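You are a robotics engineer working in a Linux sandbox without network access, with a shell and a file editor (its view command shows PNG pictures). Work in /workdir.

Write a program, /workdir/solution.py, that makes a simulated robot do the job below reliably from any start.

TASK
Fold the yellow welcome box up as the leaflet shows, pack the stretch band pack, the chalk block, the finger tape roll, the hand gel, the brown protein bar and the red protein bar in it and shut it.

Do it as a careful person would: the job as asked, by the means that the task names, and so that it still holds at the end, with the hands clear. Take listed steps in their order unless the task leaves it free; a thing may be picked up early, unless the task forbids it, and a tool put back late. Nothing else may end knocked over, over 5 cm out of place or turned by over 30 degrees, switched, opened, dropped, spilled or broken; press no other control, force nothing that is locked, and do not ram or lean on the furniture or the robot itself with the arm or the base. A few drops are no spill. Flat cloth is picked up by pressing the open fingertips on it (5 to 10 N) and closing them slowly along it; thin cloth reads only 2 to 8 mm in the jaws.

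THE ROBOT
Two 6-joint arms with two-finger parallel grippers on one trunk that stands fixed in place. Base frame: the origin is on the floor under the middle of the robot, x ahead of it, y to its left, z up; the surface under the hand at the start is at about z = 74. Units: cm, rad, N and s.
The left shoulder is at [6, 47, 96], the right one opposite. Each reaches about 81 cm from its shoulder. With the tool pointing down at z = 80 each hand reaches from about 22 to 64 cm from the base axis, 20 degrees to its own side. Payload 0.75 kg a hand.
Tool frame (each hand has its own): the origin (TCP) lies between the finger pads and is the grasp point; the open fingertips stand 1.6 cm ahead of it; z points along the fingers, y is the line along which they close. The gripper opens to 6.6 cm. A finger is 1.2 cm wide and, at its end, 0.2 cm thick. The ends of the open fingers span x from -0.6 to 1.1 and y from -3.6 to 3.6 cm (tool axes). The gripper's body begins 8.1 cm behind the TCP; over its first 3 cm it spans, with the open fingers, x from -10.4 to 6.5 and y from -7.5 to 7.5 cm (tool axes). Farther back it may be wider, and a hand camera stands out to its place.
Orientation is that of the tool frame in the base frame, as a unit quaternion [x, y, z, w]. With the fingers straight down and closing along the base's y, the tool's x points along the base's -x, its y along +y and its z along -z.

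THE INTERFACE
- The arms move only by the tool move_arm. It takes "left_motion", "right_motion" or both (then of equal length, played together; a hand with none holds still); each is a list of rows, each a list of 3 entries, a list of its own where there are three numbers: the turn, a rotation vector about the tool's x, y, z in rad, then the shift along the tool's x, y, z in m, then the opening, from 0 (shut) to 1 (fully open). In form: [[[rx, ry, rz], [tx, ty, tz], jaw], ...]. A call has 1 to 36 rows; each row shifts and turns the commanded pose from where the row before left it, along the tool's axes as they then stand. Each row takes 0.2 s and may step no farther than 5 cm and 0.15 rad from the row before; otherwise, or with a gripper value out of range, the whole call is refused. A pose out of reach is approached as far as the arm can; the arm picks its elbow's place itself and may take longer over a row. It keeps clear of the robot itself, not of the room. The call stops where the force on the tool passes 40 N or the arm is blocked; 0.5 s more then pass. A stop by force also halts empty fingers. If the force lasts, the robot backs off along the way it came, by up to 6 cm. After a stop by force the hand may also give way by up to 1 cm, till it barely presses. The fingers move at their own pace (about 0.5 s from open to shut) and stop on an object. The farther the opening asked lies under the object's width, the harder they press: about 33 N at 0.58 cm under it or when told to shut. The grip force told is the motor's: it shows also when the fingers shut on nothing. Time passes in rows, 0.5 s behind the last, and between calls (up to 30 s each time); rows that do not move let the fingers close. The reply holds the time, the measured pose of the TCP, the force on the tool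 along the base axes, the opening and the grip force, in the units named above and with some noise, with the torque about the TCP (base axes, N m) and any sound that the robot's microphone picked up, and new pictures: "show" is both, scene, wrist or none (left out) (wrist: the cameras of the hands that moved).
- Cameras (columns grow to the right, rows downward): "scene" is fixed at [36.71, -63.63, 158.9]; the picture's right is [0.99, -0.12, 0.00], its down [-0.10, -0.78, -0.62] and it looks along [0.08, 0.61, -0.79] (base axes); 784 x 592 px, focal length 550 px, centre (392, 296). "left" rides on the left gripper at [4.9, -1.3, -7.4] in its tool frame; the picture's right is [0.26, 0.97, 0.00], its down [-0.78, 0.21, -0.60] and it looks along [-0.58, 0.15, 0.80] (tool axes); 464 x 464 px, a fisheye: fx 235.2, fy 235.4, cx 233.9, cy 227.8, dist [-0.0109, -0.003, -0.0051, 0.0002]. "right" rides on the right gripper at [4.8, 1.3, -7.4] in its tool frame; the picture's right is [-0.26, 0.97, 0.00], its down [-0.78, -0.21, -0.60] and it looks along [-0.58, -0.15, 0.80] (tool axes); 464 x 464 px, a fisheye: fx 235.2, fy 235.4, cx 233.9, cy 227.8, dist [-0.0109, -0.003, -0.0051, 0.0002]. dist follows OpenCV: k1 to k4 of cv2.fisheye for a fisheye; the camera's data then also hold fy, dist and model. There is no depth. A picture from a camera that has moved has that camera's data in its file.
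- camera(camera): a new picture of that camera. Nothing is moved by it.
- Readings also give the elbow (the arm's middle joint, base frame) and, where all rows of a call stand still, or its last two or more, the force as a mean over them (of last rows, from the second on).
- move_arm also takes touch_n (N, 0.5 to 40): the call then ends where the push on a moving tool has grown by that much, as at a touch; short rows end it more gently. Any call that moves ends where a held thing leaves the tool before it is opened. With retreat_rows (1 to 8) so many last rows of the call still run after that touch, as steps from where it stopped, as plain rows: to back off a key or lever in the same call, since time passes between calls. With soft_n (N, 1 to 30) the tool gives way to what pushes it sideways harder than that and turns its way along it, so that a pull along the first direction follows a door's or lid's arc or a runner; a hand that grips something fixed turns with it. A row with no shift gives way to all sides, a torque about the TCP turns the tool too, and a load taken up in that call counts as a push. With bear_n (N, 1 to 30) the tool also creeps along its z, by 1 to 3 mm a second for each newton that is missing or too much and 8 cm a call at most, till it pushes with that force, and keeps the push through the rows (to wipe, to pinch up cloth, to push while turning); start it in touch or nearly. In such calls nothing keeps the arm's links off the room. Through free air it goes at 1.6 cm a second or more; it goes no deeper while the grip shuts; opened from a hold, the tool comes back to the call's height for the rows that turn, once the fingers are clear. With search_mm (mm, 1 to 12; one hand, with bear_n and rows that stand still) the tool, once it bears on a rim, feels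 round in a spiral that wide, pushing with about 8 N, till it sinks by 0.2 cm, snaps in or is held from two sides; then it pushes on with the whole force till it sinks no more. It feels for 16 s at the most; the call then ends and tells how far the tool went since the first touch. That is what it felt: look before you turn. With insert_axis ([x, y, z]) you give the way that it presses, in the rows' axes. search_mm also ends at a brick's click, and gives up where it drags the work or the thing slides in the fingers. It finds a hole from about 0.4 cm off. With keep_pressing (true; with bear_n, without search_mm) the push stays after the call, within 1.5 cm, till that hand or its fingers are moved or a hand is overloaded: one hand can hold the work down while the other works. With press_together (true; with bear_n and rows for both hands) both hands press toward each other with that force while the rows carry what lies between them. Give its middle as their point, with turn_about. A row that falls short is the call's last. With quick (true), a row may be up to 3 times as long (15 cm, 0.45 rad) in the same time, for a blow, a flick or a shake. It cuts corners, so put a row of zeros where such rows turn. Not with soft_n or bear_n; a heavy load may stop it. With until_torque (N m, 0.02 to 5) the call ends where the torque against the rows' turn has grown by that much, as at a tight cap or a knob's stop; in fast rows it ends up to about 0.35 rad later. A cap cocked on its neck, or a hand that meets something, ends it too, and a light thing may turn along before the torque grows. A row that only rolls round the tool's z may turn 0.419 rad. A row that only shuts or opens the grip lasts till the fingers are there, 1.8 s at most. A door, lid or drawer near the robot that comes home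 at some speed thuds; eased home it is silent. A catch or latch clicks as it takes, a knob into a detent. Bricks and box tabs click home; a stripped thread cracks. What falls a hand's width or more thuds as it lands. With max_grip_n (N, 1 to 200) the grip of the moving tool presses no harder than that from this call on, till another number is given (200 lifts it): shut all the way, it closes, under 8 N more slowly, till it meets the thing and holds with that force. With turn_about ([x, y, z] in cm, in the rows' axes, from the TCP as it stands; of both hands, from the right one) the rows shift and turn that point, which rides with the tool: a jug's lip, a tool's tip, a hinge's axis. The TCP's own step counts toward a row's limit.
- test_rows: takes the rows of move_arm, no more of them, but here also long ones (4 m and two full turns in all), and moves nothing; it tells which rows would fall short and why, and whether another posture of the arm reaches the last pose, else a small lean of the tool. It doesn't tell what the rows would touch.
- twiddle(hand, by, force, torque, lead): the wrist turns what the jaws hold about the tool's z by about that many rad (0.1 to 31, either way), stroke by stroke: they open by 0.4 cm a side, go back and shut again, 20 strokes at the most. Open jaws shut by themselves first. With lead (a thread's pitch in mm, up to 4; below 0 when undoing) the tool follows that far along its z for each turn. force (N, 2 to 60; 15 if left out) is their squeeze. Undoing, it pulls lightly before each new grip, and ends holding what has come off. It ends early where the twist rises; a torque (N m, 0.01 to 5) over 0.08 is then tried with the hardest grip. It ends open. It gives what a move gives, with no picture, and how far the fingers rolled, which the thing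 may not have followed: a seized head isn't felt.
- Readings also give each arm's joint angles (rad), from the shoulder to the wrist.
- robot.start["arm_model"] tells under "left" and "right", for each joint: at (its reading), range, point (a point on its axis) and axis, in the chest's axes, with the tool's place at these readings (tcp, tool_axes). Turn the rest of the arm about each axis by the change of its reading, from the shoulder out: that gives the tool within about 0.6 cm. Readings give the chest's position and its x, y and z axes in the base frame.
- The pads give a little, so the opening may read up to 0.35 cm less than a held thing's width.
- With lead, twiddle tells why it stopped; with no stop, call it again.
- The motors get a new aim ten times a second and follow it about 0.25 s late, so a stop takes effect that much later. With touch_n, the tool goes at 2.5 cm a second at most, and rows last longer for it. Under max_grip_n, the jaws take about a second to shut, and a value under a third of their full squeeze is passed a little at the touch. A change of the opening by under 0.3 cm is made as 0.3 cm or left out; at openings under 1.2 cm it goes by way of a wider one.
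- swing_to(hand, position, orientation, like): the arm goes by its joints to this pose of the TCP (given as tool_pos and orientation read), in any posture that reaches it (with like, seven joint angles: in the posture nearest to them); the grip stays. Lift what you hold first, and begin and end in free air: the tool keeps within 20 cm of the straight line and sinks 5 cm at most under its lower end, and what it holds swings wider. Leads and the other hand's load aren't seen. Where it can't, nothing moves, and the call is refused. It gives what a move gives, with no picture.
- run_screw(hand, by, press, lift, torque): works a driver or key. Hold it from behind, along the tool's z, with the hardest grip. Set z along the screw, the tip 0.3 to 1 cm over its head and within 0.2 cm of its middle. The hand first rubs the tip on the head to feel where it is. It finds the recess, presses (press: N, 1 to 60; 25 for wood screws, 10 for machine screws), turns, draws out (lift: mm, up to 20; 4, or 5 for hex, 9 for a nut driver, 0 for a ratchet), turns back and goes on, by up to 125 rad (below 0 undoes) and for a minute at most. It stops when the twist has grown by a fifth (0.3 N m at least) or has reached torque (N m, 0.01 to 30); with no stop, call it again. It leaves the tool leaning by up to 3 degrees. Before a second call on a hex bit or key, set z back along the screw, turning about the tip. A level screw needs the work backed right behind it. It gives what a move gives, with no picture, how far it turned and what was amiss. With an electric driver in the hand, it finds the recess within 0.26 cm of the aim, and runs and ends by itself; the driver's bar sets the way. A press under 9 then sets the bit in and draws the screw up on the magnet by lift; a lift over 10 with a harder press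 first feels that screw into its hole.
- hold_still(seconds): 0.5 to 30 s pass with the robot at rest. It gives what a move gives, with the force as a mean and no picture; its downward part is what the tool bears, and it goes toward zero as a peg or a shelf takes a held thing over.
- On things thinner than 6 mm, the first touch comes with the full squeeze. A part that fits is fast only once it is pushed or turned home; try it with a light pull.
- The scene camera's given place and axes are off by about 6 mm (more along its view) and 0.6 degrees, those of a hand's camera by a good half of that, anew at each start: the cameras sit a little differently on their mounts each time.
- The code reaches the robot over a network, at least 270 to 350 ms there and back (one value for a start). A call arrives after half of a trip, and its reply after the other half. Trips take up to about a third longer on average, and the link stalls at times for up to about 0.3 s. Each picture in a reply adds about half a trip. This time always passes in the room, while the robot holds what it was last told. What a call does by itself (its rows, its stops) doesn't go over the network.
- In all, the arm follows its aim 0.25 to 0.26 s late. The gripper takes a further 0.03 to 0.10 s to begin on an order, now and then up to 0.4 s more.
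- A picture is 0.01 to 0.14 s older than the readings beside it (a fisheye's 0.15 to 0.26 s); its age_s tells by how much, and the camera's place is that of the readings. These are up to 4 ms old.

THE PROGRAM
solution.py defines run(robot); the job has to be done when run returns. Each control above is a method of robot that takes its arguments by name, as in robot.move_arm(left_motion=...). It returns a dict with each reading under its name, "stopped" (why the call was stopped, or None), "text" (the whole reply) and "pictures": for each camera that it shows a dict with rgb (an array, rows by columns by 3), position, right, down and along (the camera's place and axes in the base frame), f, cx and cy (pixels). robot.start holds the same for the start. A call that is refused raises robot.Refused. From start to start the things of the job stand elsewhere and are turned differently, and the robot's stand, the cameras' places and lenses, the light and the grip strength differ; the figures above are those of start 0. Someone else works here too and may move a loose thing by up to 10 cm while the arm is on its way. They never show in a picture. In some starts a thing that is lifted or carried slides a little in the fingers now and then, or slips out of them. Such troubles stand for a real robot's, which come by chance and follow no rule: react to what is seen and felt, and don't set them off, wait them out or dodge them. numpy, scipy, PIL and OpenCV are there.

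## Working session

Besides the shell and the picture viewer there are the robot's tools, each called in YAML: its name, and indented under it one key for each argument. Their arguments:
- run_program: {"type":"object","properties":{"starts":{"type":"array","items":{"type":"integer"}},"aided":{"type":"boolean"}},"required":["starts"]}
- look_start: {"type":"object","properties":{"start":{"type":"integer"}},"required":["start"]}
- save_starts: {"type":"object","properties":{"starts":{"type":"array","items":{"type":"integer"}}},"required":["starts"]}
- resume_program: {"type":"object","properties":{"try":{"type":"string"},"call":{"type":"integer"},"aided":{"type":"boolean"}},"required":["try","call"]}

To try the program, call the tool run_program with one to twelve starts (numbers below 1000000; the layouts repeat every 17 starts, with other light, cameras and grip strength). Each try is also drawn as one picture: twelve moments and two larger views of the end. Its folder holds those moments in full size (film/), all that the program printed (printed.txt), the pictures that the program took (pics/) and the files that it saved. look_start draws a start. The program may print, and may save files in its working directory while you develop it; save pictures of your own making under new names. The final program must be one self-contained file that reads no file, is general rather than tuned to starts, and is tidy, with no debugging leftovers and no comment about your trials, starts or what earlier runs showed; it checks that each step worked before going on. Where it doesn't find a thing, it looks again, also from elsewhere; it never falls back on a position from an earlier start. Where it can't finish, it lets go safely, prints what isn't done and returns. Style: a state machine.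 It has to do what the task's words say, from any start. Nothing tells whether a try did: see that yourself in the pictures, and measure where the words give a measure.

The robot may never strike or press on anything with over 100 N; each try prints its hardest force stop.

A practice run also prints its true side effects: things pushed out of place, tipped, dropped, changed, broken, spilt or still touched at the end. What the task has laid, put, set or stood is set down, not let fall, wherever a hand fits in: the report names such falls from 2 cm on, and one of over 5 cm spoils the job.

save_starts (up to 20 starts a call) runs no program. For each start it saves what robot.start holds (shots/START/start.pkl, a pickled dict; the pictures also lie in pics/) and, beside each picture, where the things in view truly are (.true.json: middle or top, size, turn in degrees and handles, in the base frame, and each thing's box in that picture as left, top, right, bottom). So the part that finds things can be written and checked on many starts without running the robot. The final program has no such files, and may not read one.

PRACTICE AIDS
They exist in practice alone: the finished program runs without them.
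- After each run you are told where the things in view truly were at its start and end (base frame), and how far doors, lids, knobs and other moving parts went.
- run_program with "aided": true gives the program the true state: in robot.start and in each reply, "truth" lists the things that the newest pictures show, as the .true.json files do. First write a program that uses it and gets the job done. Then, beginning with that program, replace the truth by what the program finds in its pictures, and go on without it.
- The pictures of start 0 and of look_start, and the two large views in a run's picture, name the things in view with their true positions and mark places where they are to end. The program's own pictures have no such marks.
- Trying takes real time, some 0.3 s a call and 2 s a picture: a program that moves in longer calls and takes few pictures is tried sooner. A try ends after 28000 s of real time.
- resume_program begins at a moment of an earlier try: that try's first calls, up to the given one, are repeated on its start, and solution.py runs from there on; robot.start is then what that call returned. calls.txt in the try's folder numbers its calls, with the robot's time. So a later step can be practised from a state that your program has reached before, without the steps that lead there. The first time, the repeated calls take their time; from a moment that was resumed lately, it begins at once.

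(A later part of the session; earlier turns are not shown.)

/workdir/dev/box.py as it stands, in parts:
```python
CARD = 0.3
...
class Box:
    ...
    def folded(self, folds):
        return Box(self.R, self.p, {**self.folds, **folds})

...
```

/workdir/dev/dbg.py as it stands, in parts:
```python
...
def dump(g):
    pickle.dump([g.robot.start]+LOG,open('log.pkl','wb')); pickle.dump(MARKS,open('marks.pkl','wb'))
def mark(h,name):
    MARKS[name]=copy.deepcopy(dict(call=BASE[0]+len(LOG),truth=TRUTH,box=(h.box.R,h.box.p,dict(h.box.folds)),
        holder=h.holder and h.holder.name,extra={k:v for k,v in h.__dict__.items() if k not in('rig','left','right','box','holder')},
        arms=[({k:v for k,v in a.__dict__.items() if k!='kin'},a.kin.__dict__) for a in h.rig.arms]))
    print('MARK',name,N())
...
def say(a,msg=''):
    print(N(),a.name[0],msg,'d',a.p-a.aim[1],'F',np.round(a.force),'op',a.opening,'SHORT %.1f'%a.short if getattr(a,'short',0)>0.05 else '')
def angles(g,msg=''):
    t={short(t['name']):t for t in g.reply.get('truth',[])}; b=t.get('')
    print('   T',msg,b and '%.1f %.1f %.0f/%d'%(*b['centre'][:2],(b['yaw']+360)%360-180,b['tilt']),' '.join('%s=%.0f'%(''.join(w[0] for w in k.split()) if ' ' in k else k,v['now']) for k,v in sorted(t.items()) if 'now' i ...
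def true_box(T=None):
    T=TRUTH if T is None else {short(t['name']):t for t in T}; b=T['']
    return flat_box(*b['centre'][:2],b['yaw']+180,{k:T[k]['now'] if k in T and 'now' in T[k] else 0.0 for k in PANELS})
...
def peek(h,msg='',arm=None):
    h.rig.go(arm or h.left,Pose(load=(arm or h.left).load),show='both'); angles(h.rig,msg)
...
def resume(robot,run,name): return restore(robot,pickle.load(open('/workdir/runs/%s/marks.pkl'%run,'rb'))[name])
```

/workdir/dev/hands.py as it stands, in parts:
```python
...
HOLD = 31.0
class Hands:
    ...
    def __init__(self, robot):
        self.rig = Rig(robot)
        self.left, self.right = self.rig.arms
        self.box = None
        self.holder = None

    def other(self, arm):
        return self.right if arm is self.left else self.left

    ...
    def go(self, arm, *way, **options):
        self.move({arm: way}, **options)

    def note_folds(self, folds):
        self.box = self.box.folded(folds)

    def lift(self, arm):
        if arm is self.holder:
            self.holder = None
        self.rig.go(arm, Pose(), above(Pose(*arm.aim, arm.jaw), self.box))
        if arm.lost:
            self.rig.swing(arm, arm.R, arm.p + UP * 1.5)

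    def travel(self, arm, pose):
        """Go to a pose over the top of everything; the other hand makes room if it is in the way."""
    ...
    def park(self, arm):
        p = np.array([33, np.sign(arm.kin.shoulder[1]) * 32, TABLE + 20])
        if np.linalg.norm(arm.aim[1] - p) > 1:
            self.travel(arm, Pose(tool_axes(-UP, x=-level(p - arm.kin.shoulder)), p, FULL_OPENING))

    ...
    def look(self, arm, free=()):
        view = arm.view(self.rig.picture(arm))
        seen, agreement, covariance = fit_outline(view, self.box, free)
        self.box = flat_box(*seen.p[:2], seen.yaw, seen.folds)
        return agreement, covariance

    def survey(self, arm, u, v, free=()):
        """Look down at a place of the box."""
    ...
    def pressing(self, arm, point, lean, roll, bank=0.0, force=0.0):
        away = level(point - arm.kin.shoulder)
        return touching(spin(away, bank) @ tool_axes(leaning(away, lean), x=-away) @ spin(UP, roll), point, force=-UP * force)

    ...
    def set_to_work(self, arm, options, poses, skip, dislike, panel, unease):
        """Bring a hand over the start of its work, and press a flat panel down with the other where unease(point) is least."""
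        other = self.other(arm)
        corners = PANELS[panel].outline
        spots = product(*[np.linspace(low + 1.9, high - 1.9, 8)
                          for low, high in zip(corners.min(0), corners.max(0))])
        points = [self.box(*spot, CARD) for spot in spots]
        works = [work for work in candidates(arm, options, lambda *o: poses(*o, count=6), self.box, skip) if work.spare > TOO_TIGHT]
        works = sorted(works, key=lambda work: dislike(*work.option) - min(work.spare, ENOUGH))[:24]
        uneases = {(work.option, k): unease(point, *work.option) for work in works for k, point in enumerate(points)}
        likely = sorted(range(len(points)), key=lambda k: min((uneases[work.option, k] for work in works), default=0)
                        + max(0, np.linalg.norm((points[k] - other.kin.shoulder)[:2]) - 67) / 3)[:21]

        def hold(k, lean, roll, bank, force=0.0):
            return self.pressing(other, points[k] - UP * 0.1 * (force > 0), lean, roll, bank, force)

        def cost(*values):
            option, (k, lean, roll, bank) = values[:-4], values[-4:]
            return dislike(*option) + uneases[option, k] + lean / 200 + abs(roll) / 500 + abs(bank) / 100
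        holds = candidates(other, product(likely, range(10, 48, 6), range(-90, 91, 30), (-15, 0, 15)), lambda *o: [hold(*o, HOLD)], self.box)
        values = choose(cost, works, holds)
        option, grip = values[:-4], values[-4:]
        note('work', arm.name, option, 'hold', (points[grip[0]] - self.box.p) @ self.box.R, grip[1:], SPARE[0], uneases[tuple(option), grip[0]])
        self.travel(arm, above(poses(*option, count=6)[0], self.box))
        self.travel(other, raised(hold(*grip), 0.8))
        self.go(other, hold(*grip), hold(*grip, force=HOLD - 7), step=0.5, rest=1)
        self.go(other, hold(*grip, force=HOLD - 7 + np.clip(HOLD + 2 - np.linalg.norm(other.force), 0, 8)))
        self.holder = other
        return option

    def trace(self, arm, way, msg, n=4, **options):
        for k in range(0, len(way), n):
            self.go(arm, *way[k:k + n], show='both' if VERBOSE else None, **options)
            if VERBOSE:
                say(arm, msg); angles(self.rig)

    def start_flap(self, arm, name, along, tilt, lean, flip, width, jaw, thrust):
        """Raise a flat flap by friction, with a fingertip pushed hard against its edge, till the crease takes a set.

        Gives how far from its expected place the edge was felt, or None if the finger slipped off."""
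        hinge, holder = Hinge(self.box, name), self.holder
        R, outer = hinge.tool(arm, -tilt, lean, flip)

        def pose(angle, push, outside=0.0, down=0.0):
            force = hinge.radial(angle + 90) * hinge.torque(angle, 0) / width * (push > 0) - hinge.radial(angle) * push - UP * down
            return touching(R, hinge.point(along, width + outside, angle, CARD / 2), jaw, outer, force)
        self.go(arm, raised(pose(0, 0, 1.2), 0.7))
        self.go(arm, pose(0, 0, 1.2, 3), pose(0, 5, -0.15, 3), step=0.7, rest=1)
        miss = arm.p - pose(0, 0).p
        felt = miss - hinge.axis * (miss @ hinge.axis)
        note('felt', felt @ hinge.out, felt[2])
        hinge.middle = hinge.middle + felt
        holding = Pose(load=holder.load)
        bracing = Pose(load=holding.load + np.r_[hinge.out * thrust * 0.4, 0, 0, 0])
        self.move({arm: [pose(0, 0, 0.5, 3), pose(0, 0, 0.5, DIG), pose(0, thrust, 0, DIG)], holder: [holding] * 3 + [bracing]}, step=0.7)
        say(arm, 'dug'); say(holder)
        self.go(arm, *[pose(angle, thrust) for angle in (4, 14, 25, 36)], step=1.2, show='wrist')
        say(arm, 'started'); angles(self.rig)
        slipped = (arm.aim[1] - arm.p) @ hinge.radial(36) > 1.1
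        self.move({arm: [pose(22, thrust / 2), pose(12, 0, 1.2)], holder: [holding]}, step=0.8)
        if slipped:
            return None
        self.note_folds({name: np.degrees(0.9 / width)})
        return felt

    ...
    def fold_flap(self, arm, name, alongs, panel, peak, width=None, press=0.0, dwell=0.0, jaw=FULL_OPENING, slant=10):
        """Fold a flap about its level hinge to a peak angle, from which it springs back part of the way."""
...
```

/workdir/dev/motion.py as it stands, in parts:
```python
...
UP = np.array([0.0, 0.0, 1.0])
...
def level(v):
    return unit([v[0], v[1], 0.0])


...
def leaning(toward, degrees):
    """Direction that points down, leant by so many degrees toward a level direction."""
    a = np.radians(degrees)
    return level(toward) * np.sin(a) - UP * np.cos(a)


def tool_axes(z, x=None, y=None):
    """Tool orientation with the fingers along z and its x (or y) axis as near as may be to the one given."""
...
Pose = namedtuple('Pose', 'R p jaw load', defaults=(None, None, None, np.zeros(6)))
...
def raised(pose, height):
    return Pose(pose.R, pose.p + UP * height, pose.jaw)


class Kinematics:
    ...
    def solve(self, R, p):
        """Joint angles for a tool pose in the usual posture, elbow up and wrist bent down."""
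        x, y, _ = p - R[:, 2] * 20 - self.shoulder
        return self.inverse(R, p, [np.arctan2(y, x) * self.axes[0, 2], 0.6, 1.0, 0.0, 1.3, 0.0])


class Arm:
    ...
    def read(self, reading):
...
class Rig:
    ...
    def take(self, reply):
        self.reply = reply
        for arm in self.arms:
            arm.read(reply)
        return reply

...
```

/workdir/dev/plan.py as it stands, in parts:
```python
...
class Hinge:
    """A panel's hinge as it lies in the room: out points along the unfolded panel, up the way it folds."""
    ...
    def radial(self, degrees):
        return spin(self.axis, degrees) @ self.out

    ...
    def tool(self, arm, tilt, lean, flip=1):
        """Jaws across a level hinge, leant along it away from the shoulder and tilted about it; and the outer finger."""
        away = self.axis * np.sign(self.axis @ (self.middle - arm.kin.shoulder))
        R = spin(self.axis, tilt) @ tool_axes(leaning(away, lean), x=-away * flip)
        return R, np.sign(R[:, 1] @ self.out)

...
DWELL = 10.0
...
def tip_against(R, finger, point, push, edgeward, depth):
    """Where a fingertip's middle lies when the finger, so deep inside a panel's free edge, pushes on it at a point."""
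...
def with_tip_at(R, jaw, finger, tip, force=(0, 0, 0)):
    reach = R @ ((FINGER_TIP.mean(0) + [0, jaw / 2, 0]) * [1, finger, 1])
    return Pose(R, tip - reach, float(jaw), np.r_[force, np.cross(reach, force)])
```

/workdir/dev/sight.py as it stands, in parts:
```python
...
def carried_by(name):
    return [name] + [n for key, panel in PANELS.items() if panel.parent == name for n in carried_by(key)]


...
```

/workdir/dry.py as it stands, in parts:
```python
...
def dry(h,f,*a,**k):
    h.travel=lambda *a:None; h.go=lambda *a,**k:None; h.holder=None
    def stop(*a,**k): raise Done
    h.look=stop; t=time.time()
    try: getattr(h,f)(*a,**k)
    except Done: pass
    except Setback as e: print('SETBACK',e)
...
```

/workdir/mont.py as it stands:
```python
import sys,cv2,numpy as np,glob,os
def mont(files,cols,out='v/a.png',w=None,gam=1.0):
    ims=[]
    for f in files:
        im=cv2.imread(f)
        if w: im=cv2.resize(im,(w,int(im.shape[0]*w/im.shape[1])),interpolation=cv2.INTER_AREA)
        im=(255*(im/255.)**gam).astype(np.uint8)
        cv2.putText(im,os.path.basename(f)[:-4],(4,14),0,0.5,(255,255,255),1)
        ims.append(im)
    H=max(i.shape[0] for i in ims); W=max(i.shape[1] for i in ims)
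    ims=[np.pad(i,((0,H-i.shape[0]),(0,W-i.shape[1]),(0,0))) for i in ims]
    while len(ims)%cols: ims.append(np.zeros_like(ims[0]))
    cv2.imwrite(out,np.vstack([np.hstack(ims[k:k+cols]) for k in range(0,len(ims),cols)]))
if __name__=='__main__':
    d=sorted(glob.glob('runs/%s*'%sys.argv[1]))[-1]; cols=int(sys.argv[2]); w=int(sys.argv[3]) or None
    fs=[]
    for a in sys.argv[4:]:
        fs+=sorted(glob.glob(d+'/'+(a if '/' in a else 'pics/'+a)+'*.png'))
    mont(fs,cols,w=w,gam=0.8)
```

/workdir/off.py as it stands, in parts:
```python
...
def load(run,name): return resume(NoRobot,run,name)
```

View /workdir/start0/pics/000_scene.png

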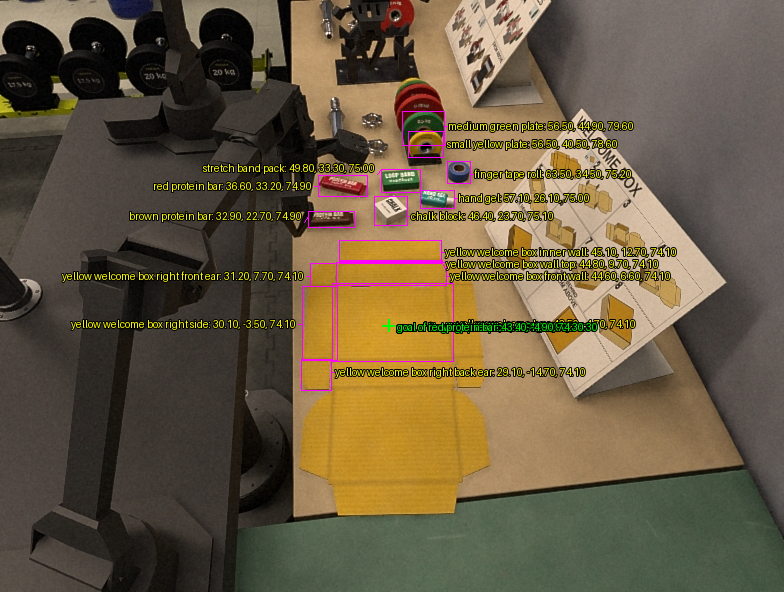

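```bash
cd /workdir && python3 - <<'E'
import re
s=open('dev/hands.py').read()
s=s.replace("""        self.go(other, hold(*grip), hold(*grip, force=HOLD - 7), step=0.5, rest=1)
        self.go(other, hold(*grip, force=HOLD - 7 + np.clip(HOLD + 2 - np.linalg.norm(other.force), 0, 8)))
""","""        self.go(other, hold(*grip), hold(*grip, force=self.firmness - 9), step=0.5, rest=1)
        self.go(other, hold(*grip, force=self.firmness - 9 + np.clip(self.firmness - np.linalg.norm(other.force), -5, 10)))
""")
s=s.replace("""        self.holder = None

    def other""","""        self.holder = None
        self.firmness = HOLD

    def other""")
s=s.replace("np.r_[hinge.out * thrust * 0.4, 0, 0, 0])","np.r_[hinge.out * thrust * 0.3, 0, 0, 0])")
open('dev/hands.py','w').write(s)
E
cat > dev/e9.py <<'E'
def run(robot):
    h=resume(robot,'043_start0','far wing'); g=h.rig; L,R=g.arms; h.firmness=28
    try:
        h.fold_flap(R,'near wing',[1.8,0],'lid',155,dwell=10); h.look(R); mark(h,'near wing')
        h.park(L); h.survey(R,0,-25); peek(h,'',R)
    finally: dump(g)
E
./mk.sh motion.py box.py sight.py plan.py hands.py dbg.py e9.py; cat runs/045_start0/printed.txt | tail -20
```

```text
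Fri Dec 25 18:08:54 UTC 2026
   V [43.31  5.8 ] 1.4 q 1.00 {} sd [0.08 0.14] [0.2]   T  43.4 6.0 2/0 fbe=88 fs=89 fw=100 nbe=88 tuck=100
#274 felt -0.03 0.05
#275 STOP stopped in row 6 (left hand): the force on the tool passed its limit at 40 N (the readings are from after the stop); the
Traceback (most recent call last):
  File "solution.py", line 1136, in run
    h.fold_flap(R,'near wing',[1.8,0],'lid',155,dwell=10); h.look(R); mark(h,'near wing')
    ~~~~~~~~~~~^^^^^^^^^^^^^^^^^^^^^^^^^^^^^^^^^^^^^^^^^^
  File "solution.py", line 969, in fold_flap
    felt = self.start_flap(arm, name, *option, width, jaw, thrust) if self.box.folds[name] < 3 else np.zeros(3)
           ~~~~~~~~~~~~~~~^^^^^^^^^^^^^^^^^^^^^^^^^^^^^^^^^^^^^^^^
  File "solution.py", line 925, in start_flap
    self.move({arm: [pose(0, 0, 0.5, 3), pose(0, 0, 0.5, DIG), pose(0, thrust, 0, DIG)], holder: [holding] * 3 + [bracing]}, step=0.7)
    ~~~~~~~~~^^^^^^^^^^^^^^^^^^^^^^^^^^^^^^^^^^^^^^^^^^^^^^^^^^^^^^^^^^^^^^^^^^^^^^^^^^^^^^^^^^^^^^^^^^^^^^^^^^^^^^^^^^^^^^^^^^^^^^^^^
  File "solution.py", line 772, in move
    raise Setback('an arm was stopped')
<run_path>.Setback: an arm was stopped
```

resume_program:
  try: "043_start0"
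  call: 265
  aided: true

```text
start 0: the program ran to its end; ended at 763 s after 25 calls; force stops 0; side effects: none; picture: runs/046_start0/film.png
truly, at the start (base frame, cm): yellow welcome box middle [43.5, -4.7, 74.1], turned 175.0 degrees; stretch band pack middle [49.8, 33.3, 75.0], turned 0.0 degrees; yellow welcome box inside top [43.4, -4.9, 74.3], turned 175.0 degrees; chalk block middle [46.4, 23.7, 75.1], turned -64.0 degrees; finger tape roll middle [63.5, 34.5, 75.2], turned -74.0 degrees; hand gel middle [57.1, 26.1, 75.0], turned -20.0 degrees; brown protein bar middle [32.9, 22.7, 74.9], turned -3.0 degrees; red protein bar middle [36.6, 33.2, 74.9], turned -24.0 degrees; yellow welcome box right side middle [30.1, -3.5, 74.1], turned to 0.0 degrees (shut 90.0, open 0.0); yellow welcome box right front ear middle [31.2, 7.7, 74.1], turned to -0.0 degrees (shut 90.0, open 0.0); yellow welcome box right back ear middle [29.1, -14.7, 74.1], turned to 0.0 degrees (shut 90.0, open 0.0); yellow welcome box front wall middle [44.6, 6.6, 74.1], turned to -0.0 degrees (shut 90.0, open 0.0); yellow welcome box wall top middle [44.8, 9.7, 74.1], turned to -0.0 degrees (shut 90.0, open 0.0); small yellow plate middle [56.5, 40.5, 78.6], turned 0.0 degrees; medium green plate middle [56.5, 44.9, 79.6], turned 0.0 degrees; yellow welcome box inner wall middle [45.1, 12.7, 74.1], turned to -0.0 degrees (shut 90.0, open 0.0)
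truly, at the end (base frame, cm): yellow welcome box middle [43.7, 6.3, 74.1], turned -178.0 degrees; stretch band pack middle [49.8, 33.3, 75.0], turned 0.0 degrees; yellow welcome box inside top [43.7, 6.1, 74.3], turned -178.0 degrees; chalk block middle [46.4, 23.7, 75.1], turned -64.0 degrees; finger tape roll middle [63.5, 34.5, 75.2], turned -74.0 degrees; hand gel middle [57.1, 26.1, 75.0], turned -20.0 degrees; brown protein bar middle [32.9, 22.7, 74.9], turned -3.0 degrees; red protein bar middle [36.6, 33.2, 74.9], turned -24.0 degrees; yellow welcome box left lid wing middle [54.2, -16.1, 76.3], turned to 99.5 degrees (shut 90.0, open 0.0); yellow welcome box lid flap middle [44.5, -23.8, 76.4], turned to 100.1 degrees (shut 90.0, open 0.0); yellow welcome box lid middle [44.3, -16.0, 74.1], turned to 0.0 degrees (shut 90.0, open 0.0); yellow welcome box right lid wing middle [34.2, -16.7, 76.3], turned to 91.4 degrees (shut 90.0, open 0.0); yellow welcome box back wall middle [44.0, -5.1, 74.1], turned to -0.0 degrees (shut 90.0, open 0.0); yellow welcome box left back ear middle [51.7, -1.9, 76.9], turned to 87.5 degrees (shut 90.0, open 0.0); yellow welcome box right back ear middle [36.2, -2.3, 76.9], turned to 88.1 degrees (shut 90.0, open 0.0); yellow welcome box right front ear middle [35.7, 14.4, 76.9], turned to 89.6 degrees (shut 90.0, open 0.0)
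truly, parts that move: yellow welcome box right side turns from 90 (shut) to 0 (open) degrees: 0 at the start, 0 to 89.4 on the way, 89.4 at the end; yellow welcome box right front ear turns from 90 (shut) to 0 (open) degrees: -0 at the start, -0 to 89.6 on the way, 89.6 at the end; yellow welcome box right back ear turns from 90 (shut) to 0 (open) degrees: 0 at the start, 0 to 88.2 on the way, 88.1 at the end; yellow welcome box front wall turns from 90 (shut) to 0 (open) degrees: -0 at the start, -0 to -0 on the way, -0 at the end; yellow welcome box wall top turns from 90 (shut) to 0 (open) degrees: -0 at the start, -0 to 91.6 on the way, 91.6 at the end; yellow welcome box inner wall turns from 90 (shut) to 0 (open) degrees: -0 at the start, -0 to -0 on the way, -0 at the end; yellow welcome box lid turns from 90 (shut) to 0 (open) degrees: 0.1 at the start, 0 to 0.1 on the way, 0 at the end; yellow welcome box right lid wing turns from 90 (shut) to 0 (open) degrees: 0.7 at the start, 0 to 153.1 on the way, 91.4 at the end
#265 work right [1.8, 10, 30, 1] hold [  1.19 -16.06   0.3 ] [40, -60, 0] 0.48 0.37
#265 conflict right
   V [43.34  5.78] 1.3 q 1.00 {} sd [0.08 0.14] [0.2]   T  43.5 6.0 2/0 fbe=88 fs=89 fw=100 nbe=88 tuck=100
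#274 felt -0.05 0.01
#275 r dug d [-0.12 -0.11  0.02] F [-21.  -8.  21.] op 6.6 
#275 l  d [-0.37  0.15  0.08] F [ 12. -12.  22.] op 0.0 
#276 r started d [-0.14 -0.16 -0.28] F [-16.  -3.   0.] op 6.61 
   T  43.4 6.1 2/0 fbe=88 fs=89 fw=100 nbe=88 nw=32 tuck=100
#279 r sweep d [ 0.35 -0.15  0.01] F [-3.  0. -8.] op 6.6 
   T  43.7 6.3 2/0 fbe=88 fs=89 fw=100 nbe=88 nw=55 tuck=100
#280 r sweep d [0.7  0.07 0.42] F [-10.  -3.   3.] op 6.6 
   T  43.7 6.3 2/0 fbe=88 fs=89 fw=100 nbe=88 ns=89 nw=110 tuck=100
#281 r sweep d [0.52 0.09 0.38] F [-5. -0.  6.] op 6.6 
   T  43.7 6.3 2/0 fbe=88 fs=89 fw=100 nbe=88 ns=89 nw=151 tuck=100
   V [43.43  5.98] 2.0 q 0.96 {} sd [0.08 0.16] [0.2]   T  43.7 6.3 2/0 fbe=88 fs=89 fw=100 nbe=88 nw=91 tuck=100
MARK near wing #285
   V [43.48  6.18] 1.5 q 1.00 {} sd [0.17 0.05] [0.4]   T  43.7 6.3 2/0 fbe=88 fw=100 nbe=88 nfe=90 nw=91 tuck=100
   T  43.7 6.3 2/0 fbe=88 fw=100 nbe=88 nfe=90 nw=91 tuck=100
```

```bash
cd /workdir && ls runs/046_start0/pics | tail -5; python3 mont.py 046 2 700 $(ls runs/046_start0/pics | grep png | tail -2 | sed 's/.png//')
```

```text
356_right.png
357_right.json
357_right.png
357_scene.json
357_scene.png
```

View /workdir/v/a.png

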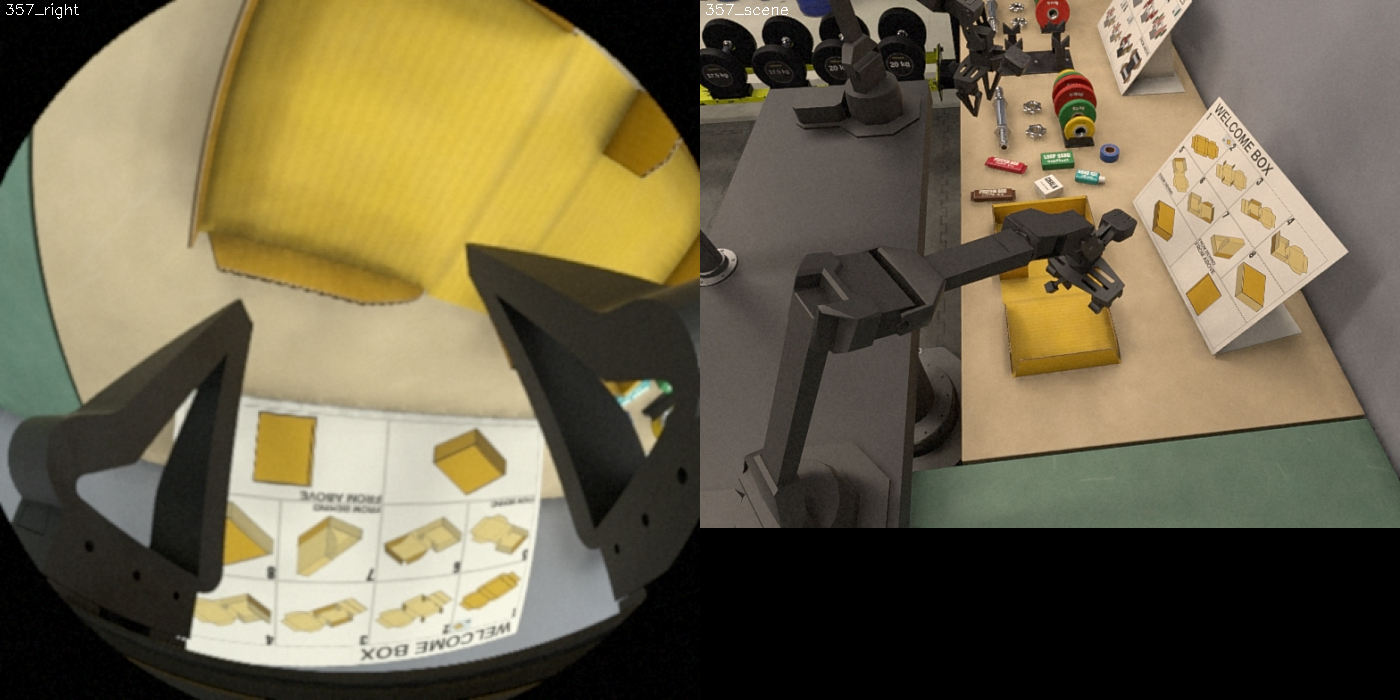

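```bash
cd /workdir && python3 - <<'E'
s=open('dev/hands.py').read()
s+='''
    def pinch_poses(self, arm, angles, along, lean):
        """Poses in which the jaws hold the tuck flap as the lid and back wall rise by these angles."""
        poses = []
        for angle in angles:
            box = self.box.folded({'back': angle * 0.7, 'lid': angle * 0.4})
            R, _ = Hinge(self.box, 'lid').tool(arm, angle + 5, lean)
            poses.append(with_tip_at(R, 0.0, 0, Hinge(box, 'tuck').point(along, 2.2, box.folds['tuck'])))
        return poses

    def lid_poses(self, arm, states, along, lean, depths):
        """Poses in which the shut fingers push on the lid's outside, for pairs of back wall and lid angles."""
        away = level(self.box(-along, -10) - arm.kin.shoulder)
        R = tool_axes(leaning(away + self.box.R[:, 1], lean), x=-level(away + self.box.R[:, 1]))
        poses = []
        for (back, lid), depth in zip(states, depths):
            hinge = Hinge(self.box.folded({'back': back}), 'lid')
            point, push = hinge.point(along, hinge.width - depth, lid, CARD / 2), hinge.radial(lid + 90)
            tips = [tip_against(R, finger, point, push, hinge.radial(lid), depth) for finger in (-1, 1)]
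            poses.append(with_tip_at(R, 0.0, 0, min(tips, key=lambda tip: tip @ push), push * 1.5))
        return poses

    def raise_back(self, arm):
        states = [(8, 2), (20, 8), (30, 12), (45, 15), (60, 18), (75, 20), (90, 20), (90, 35)]

        def poses(along, lean, count):
            return self.pinch_poses(arm, (0, 15, 32), along, lean) + self.lid_poses(arm, states[1:], 0, 35, [2.5] * 7)
        option = self.set_to_work(arm, product((0, 3), range(0, 31, 10)), poses, carried_by('back'), lambda along, lean: along / 10 + lean / 100,
                                  'base', lambda point, *_: np.linalg.norm((point - self.box(0, 2))[:2]) / 8)
        self.look(arm)
        way = self.pinch_poses(arm, np.linspace(0, 32, 7), *option)
        self.go(arm, way[0]._replace(jaw=4.5), step=2)
        self.go(arm, way[0], rest=3, max_grip_n=20)
        say(arm, 'gripped')
        self.trace(arm, way[1:], 'pinch', n=6, step=1.5)
        self.go(arm, *way[5:2:-1], way[3]._replace(jaw=4.5), rest=2, max_grip_n=200)
        self.note_folds({'back': 12, 'lid': 2})
        self.lift(arm)
        self.look(arm)
        way = self.lid_poses(arm, states, 0, 35, np.linspace(1.0, 4.0, len(states)))
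        self.travel(arm, Pose(way[0].R, way[0].p - self.box.R[:, 1] * 5, 0.0))
        self.trace(arm, way, 'push', n=2, step=1.5)
        self.rig.take(self.rig.robot.hold_still(seconds=DWELL))
        self.go(arm, *way[:2:-1], step=2.5)
        self.look(arm)
'''
open('dev/hands.py','w').write(s)
E
cat > dev/e9.py <<'E'
def run(robot):
    h=resume(robot,'046_start0','near wing'); g=h.rig; L,R=g.arms; h.firmness=15
    try:
        h.raise_back(R); mark(h,'back up')
        peek(h,'',R)
    finally: dump(g)
E
./mk.sh motion.py box.py sight.py plan.py hands.py dbg.py e9.py; cat > t1.py <<'E'
exec(open('/workdir/dry.py').read())
h=load('046_start0','near wing'); L,R=h.rig.arms
print(dict(h.box.folds))
dry(h,'raise_back',R)
states = [(8, 2), (20, 8), (30, 12), (45, 15), (60, 18), (75, 20), (90, 20), (90, 35),(90,60),(90,90)]
P=h.lid_poses(R,states,0,35,np.linspace(1,5,10))
for p in P: print((p.p+p.R[:,2]*1.6-h.box.p)@h.box.R, R.kin.solve(p.R,p.p))
E
python3 t1.py
```

```text
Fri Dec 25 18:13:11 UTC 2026
{'base': 0.0, 'front': 89.5, 'rim': 91.6, 'inner': 87.5, 'back': -0.1, 'lid': 0.1, 'tuck': 100.1, 'near side': 89.4, 'near wing': 91.4, 'near tab': 0.0, 'near front ear': 89.6, 'near back ear': 88.1, 'far side': 89.4, 'far wing': 99.5, 'far tab': 0.0, 'far front ear': 89.6, 'far back ear': 87.5}
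#285 work right [0, 0] hold [-1.25  0.96  0.3 ] [10, -90, -15] 0.69 0.2
[  0.13 -29.24   1.74] (array([ 0.34,  0.54,  2.04,  1.28,  0.48, -2.03]), 4.564785251136085e-05)
[  0.13 -27.86   6.97] (array([ 0.37,  0.4 ,  2.02,  1.04,  0.53, -1.73]), 1.1617019833400304e-05)
[  0.13 -25.37  11.09] (array([ 0.44,  0.33,  1.96,  0.86,  0.57, -1.47]), 0.0003738930762325552)
[  0.13 -20.67  15.57] (array([ 0.54,  0.29,  1.83,  0.66,  0.63, -1.15]), 0.0016434133995631077)
[  0.13 -14.77  18.23] (array([ 0.66,  0.35,  1.65,  0.51,  0.68, -0.89]), 1.1201878358265946e-06)
[ 0.13 -9.17 18.81] (array([ 0.76,  0.45,  1.46,  0.4 ,  0.71, -0.7 ]), 0.00044262866419355744)
[ 0.13 -4.43 17.95] (array([ 0.83,  0.57,  1.29,  0.33,  0.74, -0.58]), 6.151305806031997e-05)
[ 0.13 -1.6  16.1 ] (array([ 0.87,  0.66,  1.19,  0.3 ,  0.74, -0.53]), 4.795631786151211e-05)
[ 0.13  1.75 11.98] (array([ 0.91,  0.81,  1.06,  0.28,  0.71, -0.48]), 0.00011102737014577901)
[0.13 2.99 6.35] (array([ 0.93,  0.93,  1.02,  0.3 ,  0.62, -0.49]), 0.0018318531952987093)
```

resume_program:
  try: "046_start0"
  call: 285
  aided: true

```text
start 0: the program ran to its end; ended at 816 s after 21 calls; force stops 0; side effects: wb box is still touched; picture: runs/047_start0/film.png
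truly, at the start (base frame, cm): yellow welcome box middle [43.5, -4.7, 74.1], turned 175.0 degrees; stretch band pack middle [49.8, 33.3, 75.0], turned 0.0 degrees; yellow welcome box inside top [43.4, -4.9, 74.3], turned 175.0 degrees; chalk block middle [46.4, 23.7, 75.1], turned -64.0 degrees; finger tape roll middle [63.5, 34.5, 75.2], turned -74.0 degrees; hand gel middle [57.1, 26.1, 75.0], turned -20.0 degrees; brown protein bar middle [32.9, 22.7, 74.9], turned -3.0 degrees; red protein bar middle [36.6, 33.2, 74.9], turned -24.0 degrees; yellow welcome box right side middle [30.1, -3.5, 74.1], turned to 0.0 degrees (shut 90.0, open 0.0); yellow welcome box right front ear middle [31.2, 7.7, 74.1], turned to -0.0 degrees (shut 90.0, open 0.0); yellow welcome box right back ear middle [29.1, -14.7, 74.1], turned to 0.0 degrees (shut 90.0, open 0.0); yellow welcome box front wall middle [44.6, 6.6, 74.1], turned to -0.0 degrees (shut 90.0, open 0.0); yellow welcome box wall top middle [44.8, 9.7, 74.1], turned to -0.0 degrees (shut 90.0, open 0.0); small yellow plate middle [56.5, 40.5, 78.6], turned 0.0 degrees; medium green plate middle [56.5, 44.9, 79.6], turned 0.0 degrees; yellow welcome box inner wall middle [45.1, 12.7, 74.1], turned to -0.0 degrees (shut 90.0, open 0.0)
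truly, at the end (base frame, cm): yellow welcome box middle [43.8, 6.2, 74.1], turned -178.0 degrees; stretch band pack middle [49.8, 33.3, 75.0], turned 0.0 degrees; yellow welcome box inside top [43.8, 6.0, 74.3], turned -178.0 degrees; chalk block middle [46.4, 23.7, 75.1], turned -64.0 degrees; finger tape roll middle [63.5, 34.5, 75.2], turned -74.0 degrees; hand gel middle [57.1, 26.1, 75.0], turned -20.0 degrees; brown protein bar middle [32.9, 22.7, 74.9], turned -3.0 degrees; red protein bar middle [36.6, 33.2, 74.9], turned -24.0 degrees; yellow welcome box inner wall middle [43.5, 14.2, 76.9], turned to 87.7 degrees (shut 90.0, open 0.0); yellow welcome box wall top middle [43.5, 14.6, 79.6], turned to 91.5 degrees (shut 90.0, open 0.0); yellow welcome box right side middle [33.1, 5.8, 76.9], turned to 89.4 degrees (shut 90.0, open 0.0); yellow welcome box right front ear middle [35.8, 14.2, 76.9], turned to 89.6 degrees (shut 90.0, open 0.0); yellow welcome box right back ear middle [36.4, -2.5, 76.9], turned to 88.1 degrees (shut 90.0, open 0.0); yellow welcome box left side middle [54.5, 6.6, 76.9], turned to 89.4 degrees (shut 90.0, open 0.0); yellow welcome box back wall middle [44.2, -5.2, 74.2], turned to 1.4 degrees (shut 90.0, open 0.0); yellow welcome box left back ear middle [51.9, -1.9, 76.9], turned to 87.5 degrees (shut 90.0, open 0.0)
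truly, parts that move: yellow welcome box right side turns from 90 (shut) to 0 (open) degrees: 0 at the start, 0 to 89.4 on the way, 89.4 at the end; yellow welcome box right front ear turns from 90 (shut) to 0 (open) degrees: -0 at the start, -0 to 89.6 on the way, 89.6 at the end; yellow welcome box right back ear turns from 90 (shut) to 0 (open) degrees: 0 at the start, 0 to 88.2 on the way, 88.1 at the end; yellow welcome box front wall turns from 90 (shut) to 0 (open) degrees: -0 at the start, -0 to 89.5 on the way, 89.5 at the end; yellow welcome box wall top turns from 90 (shut) to 0 (open) degrees: -0 at the start, -0 to 91.6 on the way, 91.5 at the end; yellow welcome box inner wall turns from 90 (shut) to 0 (open) degrees: -0 at the start, -0 to 87.7 on the way, 87.7 at the end; yellow welcome box lid turns from 90 (shut) to 0 (open) degrees: 0.1 at the start, -0.1 to 18.8 on the way, 4 at the end; yellow welcome box right lid wing turns from 90 (shut) to 0 (open) degrees: 0.7 at the start, 0 to 153.1 on the way, 91.3 at the end
#285 work right [0, 0] hold [-1.25  0.96  0.3 ] [10, -90, -15] 0.69 0.2
   V [43.56  6.69] 0.7 q 0.75 {} sd [0.23 0.05] [0.5]   T  43.7 6.2 2/0 fbe=88 fs=89 inner=88 ns=89 rim=92 tuck=100
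#293 r gripped d [ 0.27 -0.5   0.13] F [ 0. -2.  4.] op 0.22 
#294 r pinch d [ 0.46 -0.47  0.11] F [ -8. -11.   1.] op 0.22 
   T  43.8 6.2 2/0 back=18 fbe=88 fs=89 fw=99 lid=19 nbe=88 ns=89 nw=91 tuck=92
   V [43.57  6.17] 1.5 q 0.59 {} sd [2.   0.08] [0.4]   T  43.8 6.2 2/0 fbe=88 fs=89 fw=99 lid=2 nbe=88 ns=89 nw=91 tuck=94
#299 r push d [0.21 0.19 0.36] F [ 0. -0. -4.] op 0.0 
   T  43.8 6.2 2/0 fs=89 inner=88 lid=4 nbe=88 ns=89 nw=91 rim=92 tuck=103
#300 r push d [-0.02  0.44  0.49] F [ 0. -1. -3.] op 0.0 
   T  43.8 6.2 2/0 back=1 fbe=88 fs=89 inner=88 nbe=88 nfe=90 ns=89 rim=92
#301 r push d [-0.33  0.31  0.29] F [-6. -7. -0.] op 0.0 
   T  43.8 6.2 2/0 back=1 fbe=88 fs=89 inner=88 lid=4 nbe=88 nfe=90 ns=89 rim=92
#302 r push d [-0.25  0.18  0.14] F [-7. -9. -0.] op 0.0 
   T  43.8 6.2 2/0 back=1 fs=89 front=90 inner=88 nbe=88 nfe=90 ns=89 rim=92
   V [43.53  5.79] 4.3 q 0.80 {} sd [0.09 0.11] [0.5]   T  43.8 6.2 2/0 back=1 fbe=88 fs=89 inner=88 nbe=88 nfe=90 ns=89 rim=92
MARK back up #305
   T  43.8 6.2 2/0 back=1 fbe=88 fs=89 inner=88 nbe=88 nfe=90 ns=89 rim=92
```

```bash
cd /workdir && python3 - <<'E'
s=open('dev/hands.py').read()
s=s.replace("box = self.box.folded({'back': angle * 0.7, 'lid': angle * 0.4})","lid = min(angle * 0.6, 20)\n            box = self.box.folded({'back': angle - lid * 0.75, 'lid': lid})")
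s=s.replace("tool(arm, angle + 5, lean)","tool(arm, angle + 10, lean)")
s=s.replace("states = [(8, 2), (20, 8),","states = [(4, 2), (15, 8),")
s=s.replace("self.pinch_poses(arm, (0, 15, 32), along, lean)","self.pinch_poses(arm, (0, 22, 45), along, lean)")
s=s.replace("np.linspace(0, 32, 7)","np.linspace(0, 45, 7)")
s=s.replace("self.go(arm, *way[5:2:-1], way[3]._replace(jaw=4.5), rest=2, max_grip_n=200)","self.go(arm, *way[5:1:-1], way[2]._replace(jaw=4.5), rest=2, max_grip_n=200)")
s=s.replace("np.linalg.norm((point - self.box(0, 2))[:2]) / 8","np.linalg.norm((point - self.box(0, 4))[:2]) / 8")
open('dev/hands.py','w').write(s)
E
./mk.sh motion.py box.py sight.py plan.py hands.py dbg.py e9.py; python3 t1.py | head -4
```

```text
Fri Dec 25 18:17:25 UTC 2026
{'base': 0.0, 'front': 89.5, 'rim': 91.6, 'inner': 87.5, 'back': -0.1, 'lid': 0.1, 'tuck': 100.1, 'near side': 89.4, 'near wing': 91.4, 'near tab': 0.0, 'near front ear': 89.6, 'near back ear': 88.1, 'far side': 89.4, 'far wing': 99.5, 'far tab': 0.0, 'far front ear': 89.6, 'far back ear': 87.5}
#285 work right [0, 20] hold [-3.75  2.89  0.3 ] [16, -30, 0] 0.66 0.49
[  0.13 -29.24   1.74] (array([ 0.34,  0.54,  2.04,  1.28,  0.48, -2.03]), 4.564785251136085e-05)
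[  0.13 -27.86   6.97] (array([ 0.37,  0.4 ,  2.02,  1.04,  0.53, -1.73]), 1.1617019833400304e-05)
```

resume_program:
  try: "046_start0"
  call: 285
  aided: true

```text
start 0: the program ran to its end; ended at 816 s after 21 calls; force stops 0; side effects: wb box is still touched; wb box lid is still touched; picture: runs/048_start0/film.png
truly, at the start (base frame, cm): yellow welcome box middle [43.5, -4.7, 74.1], turned 175.0 degrees; stretch band pack middle [49.8, 33.3, 75.0], turned 0.0 degrees; yellow welcome box inside top [43.4, -4.9, 74.3], turned 175.0 degrees; chalk block middle [46.4, 23.7, 75.1], turned -64.0 degrees; finger tape roll middle [63.5, 34.5, 75.2], turned -74.0 degrees; hand gel middle [57.1, 26.1, 75.0], turned -20.0 degrees; brown protein bar middle [32.9, 22.7, 74.9], turned -3.0 degrees; red protein bar middle [36.6, 33.2, 74.9], turned -24.0 degrees; yellow welcome box right side middle [30.1, -3.5, 74.1], turned to 0.0 degrees (shut 90.0, open 0.0); yellow welcome box right front ear middle [31.2, 7.7, 74.1], turned to -0.0 degrees (shut 90.0, open 0.0); yellow welcome box right back ear middle [29.1, -14.7, 74.1], turned to 0.0 degrees (shut 90.0, open 0.0); yellow welcome box front wall middle [44.6, 6.6, 74.1], turned to -0.0 degrees (shut 90.0, open 0.0); yellow welcome box wall top middle [44.8, 9.7, 74.1], turned to -0.0 degrees (shut 90.0, open 0.0); small yellow plate middle [56.5, 40.5, 78.6], turned 0.0 degrees; medium green plate middle [56.5, 44.9, 79.6], turned 0.0 degrees; yellow welcome box inner wall middle [45.1, 12.7, 74.1], turned to -0.0 degrees (shut 90.0, open 0.0)
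truly, at the end (base frame, cm): yellow welcome box middle [45.4, 7.5, 74.1], turned -177.0 degrees; stretch band pack middle [49.8, 33.3, 75.0], turned 0.0 degrees; yellow welcome box inside top [45.4, 7.4, 74.3], turned -177.0 degrees; chalk block middle [46.4, 23.7, 75.1], turned -64.0 degrees; finger tape roll middle [63.5, 34.5, 75.2], turned -74.0 degrees; hand gel middle [57.1, 26.1, 75.0], turned -20.0 degrees; brown protein bar middle [32.9, 22.7, 74.9], turned -3.0 degrees; red protein bar middle [36.6, 33.2, 74.9], turned -24.0 degrees; yellow welcome box lid flap middle [46.5, -11.4, 92.6], turned to 97.8 degrees (shut 90.0, open 0.0); yellow welcome box inner wall middle [44.9, 15.5, 76.9], turned to 87.7 degrees (shut 90.0, open 0.0); yellow welcome box wall top middle [44.9, 15.9, 79.6], turned to 91.5 degrees (shut 90.0, open 0.0); yellow welcome box right side middle [34.7, 6.9, 76.9], turned to 89.4 degrees (shut 90.0, open 0.0); yellow welcome box lid middle [46.4, -9.5, 84.7], turned to 21.1 degrees (shut 90.0, open 0.0); yellow welcome box right lid wing middle [36.1, -8.4, 86.0], turned to 91.3 degrees (shut 90.0, open 0.0); yellow welcome box right back ear middle [38.1, -1.3, 76.9], turned to 88.8 degrees (shut 90.0, open 0.0); yellow welcome box back wall middle [46.0, -3.3, 75.9], turned to 38.8 degrees (shut 90.0, open 0.0)
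truly, parts that move: yellow welcome box right side turns from 90 (shut) to 0 (open) degrees: 0 at the start, 0 to 89.4 on the way, 89.4 at the end; yellow welcome box right front ear turns from 90 (shut) to 0 (open) degrees: -0 at the start, -0 to 89.6 on the way, 89.6 at the end; yellow welcome box right back ear turns from 90 (shut) to 0 (open) degrees: 0 at the start, 0 to 88.8 on the way, 88.8 at the end; yellow welcome box front wall turns from 90 (shut) to 0 (open) degrees: -0 at the start, -0 to -0 on the way, -0 at the end; yellow welcome box wall top turns from 90 (shut) to 0 (open) degrees: -0 at the start, -0 to 91.6 on the way, 91.5 at the end; yellow welcome box inner wall turns from 90 (shut) to 0 (open) degrees: -0 at the start, -0 to 87.7 on the way, 87.7 at the end; yellow welcome box back wall turns from 90 (shut) to 0 (open) degrees: -0.1 at the start, -0.1 to 78.8 on the way, 38.8 at the end; yellow welcome box lid turns from 90 (shut) to 0 (open) degrees: 0.1 at the start, -1.7 to 45.3 on the way, 21.1 at the end
#285 work right [0, 20] hold [-3.75  2.89  0.3 ] [16, -30, 0] 0.66 0.49
   V [43.45  6.38] 1.0 q 1.00 {} sd [0.15 0.03] [0.4]   T  43.7 6.3 2/0 fs=89 inner=88 nbe=88 ns=89 nw=91 rim=92 tuck=100
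#293 r gripped d [ 0.48 -0.    0.27] F [-3. -2.  2.] op 0.22 
#294 r pinch d [ 0.31 -0.31  0.06] F [ -7. -11.   0.] op 0.22 
   T  43.7 6.3 2/0 back=33 fbe=88 fs=89 fw=99 inner=88 lid=15 nbe=88 ns=89 nw=91 tuck=98
   V [43.    6.49] 0.4 q 0.74 {} sd [0.45 0.07] [0.5]   T  43.7 6.2 2/0 back=6 fbe=88 fs=89 fw=99 inner=88 lid=-2 nbe=88 ns=89 nw=91 tuck=100
#299 r push d [ 1.27 -1.25  0.41] F [-1. -8. -2.] op 0.0 
   T  43.9 6.5 3/0 fw=99 inner=88 lid=3 nbe=88 ns=89 nw=91 rim=92 tuck=100
#300 r push d [ 0.69 -0.29  0.84] F [-0. -3. -2.] op 0.0 
   T  43.9 6.5 3/0 fs=89 fw=99 inner=88 lid=32 nbe=88 ns=89 nw=91 rim=92 tuck=100
#301 r push d [-0.09  0.17  0.29] F [-5. -7. -1.] op 0.0 
   T  43.9 6.5 3/0 back=57 fw=99 lid=45 nbe=88 ns=89 nw=91 tuck=100
#302 r push d [ 1.23 -0.93  2.05] F [-11. -20.  13.] op 0.0 
   T  45.3 7.5 3/0 back=79 fw=99 lid=39 nbe=89 ns=89 nw=91 tuck=99
   V [43.86  6.64] 2.2 q 0.05 {} sd [0.94 1.84] [7.9]   T  45.4 7.6 3/0 back=39 fw=99 lid=21 nbe=89 ns=89 nw=91 tuck=98
MARK back up #305
   T  45.4 7.6 3/0 back=39 inner=88 lid=21 nbe=89 ns=89 nw=91 rim=92 tuck=98
```

```bash
cd /workdir && ls runs/048_start0/pics | grep png | tail -16 | tr '\n' ' '; python3 mont.py 048 3 520 $(ls runs/048_start0/pics | grep scene.png | tail -6 | sed 's/.png//')
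```

```text
354_right.png 360_right.png 363_right.png 363_scene.png 366_right.png 368_right.png 368_scene.png 369_right.png 369_scene.png 370_right.png 370_scene.png 371_right.png 371_scene.png 374_right.png 375_right.png 375_scene.png 
```

View /workdir/v/a.png

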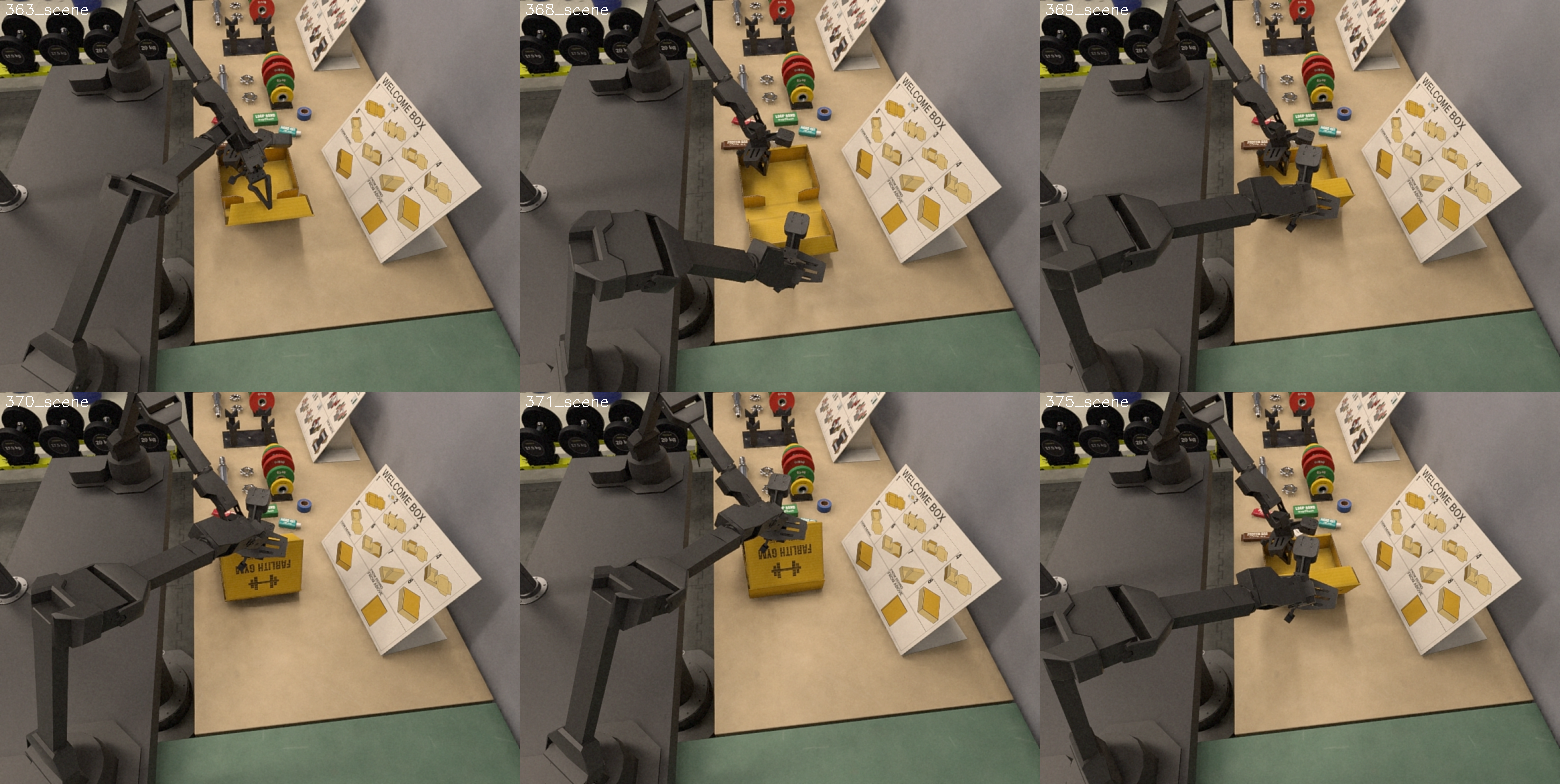

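```bash
cd /workdir && cat > dev/e9.py <<'E'
def run(robot):
    h=resume(robot,'048_start0','back up'); g=h.rig; L,R=g.arms
    try:
        h.box=true_box()
        h.go(R,Pose(p=R.aim[1]+[0,-6,2]))
        h.lift(L)
        p=h.pressing(L,h.box(-2,10.2,0.8),30,0)
        h.travel(L,p); mark(h,'stop')
        states=[(39,21),(50,28),(62,35),(72,42),(80,48),(86,54),(89,62),(90,70),(90,78),(90,84),(90,88),(90,91)]
        way=h.lid_poses(R,states,0,35,np.linspace(3,5,len(states)))
        h.trace(R,way,'push',n=2,step=1.2)
        h.go(R,Pose(load=np.r_[-UP*8,0,0,0]),rest=2,show='both'); angles(g,'pressed')
        mark(h,'pressed')
        h.go(R,raised(way[-1],3),step=0.7,show='both'); angles(g,'released')
        h.go(R,raised(way[-1],12),show='both'); angles(g,'released')
    finally: dump(g)
E
./mk.sh motion.py box.py sight.py plan.py hands.py dbg.py e9.py
```

```text
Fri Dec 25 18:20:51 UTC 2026
```

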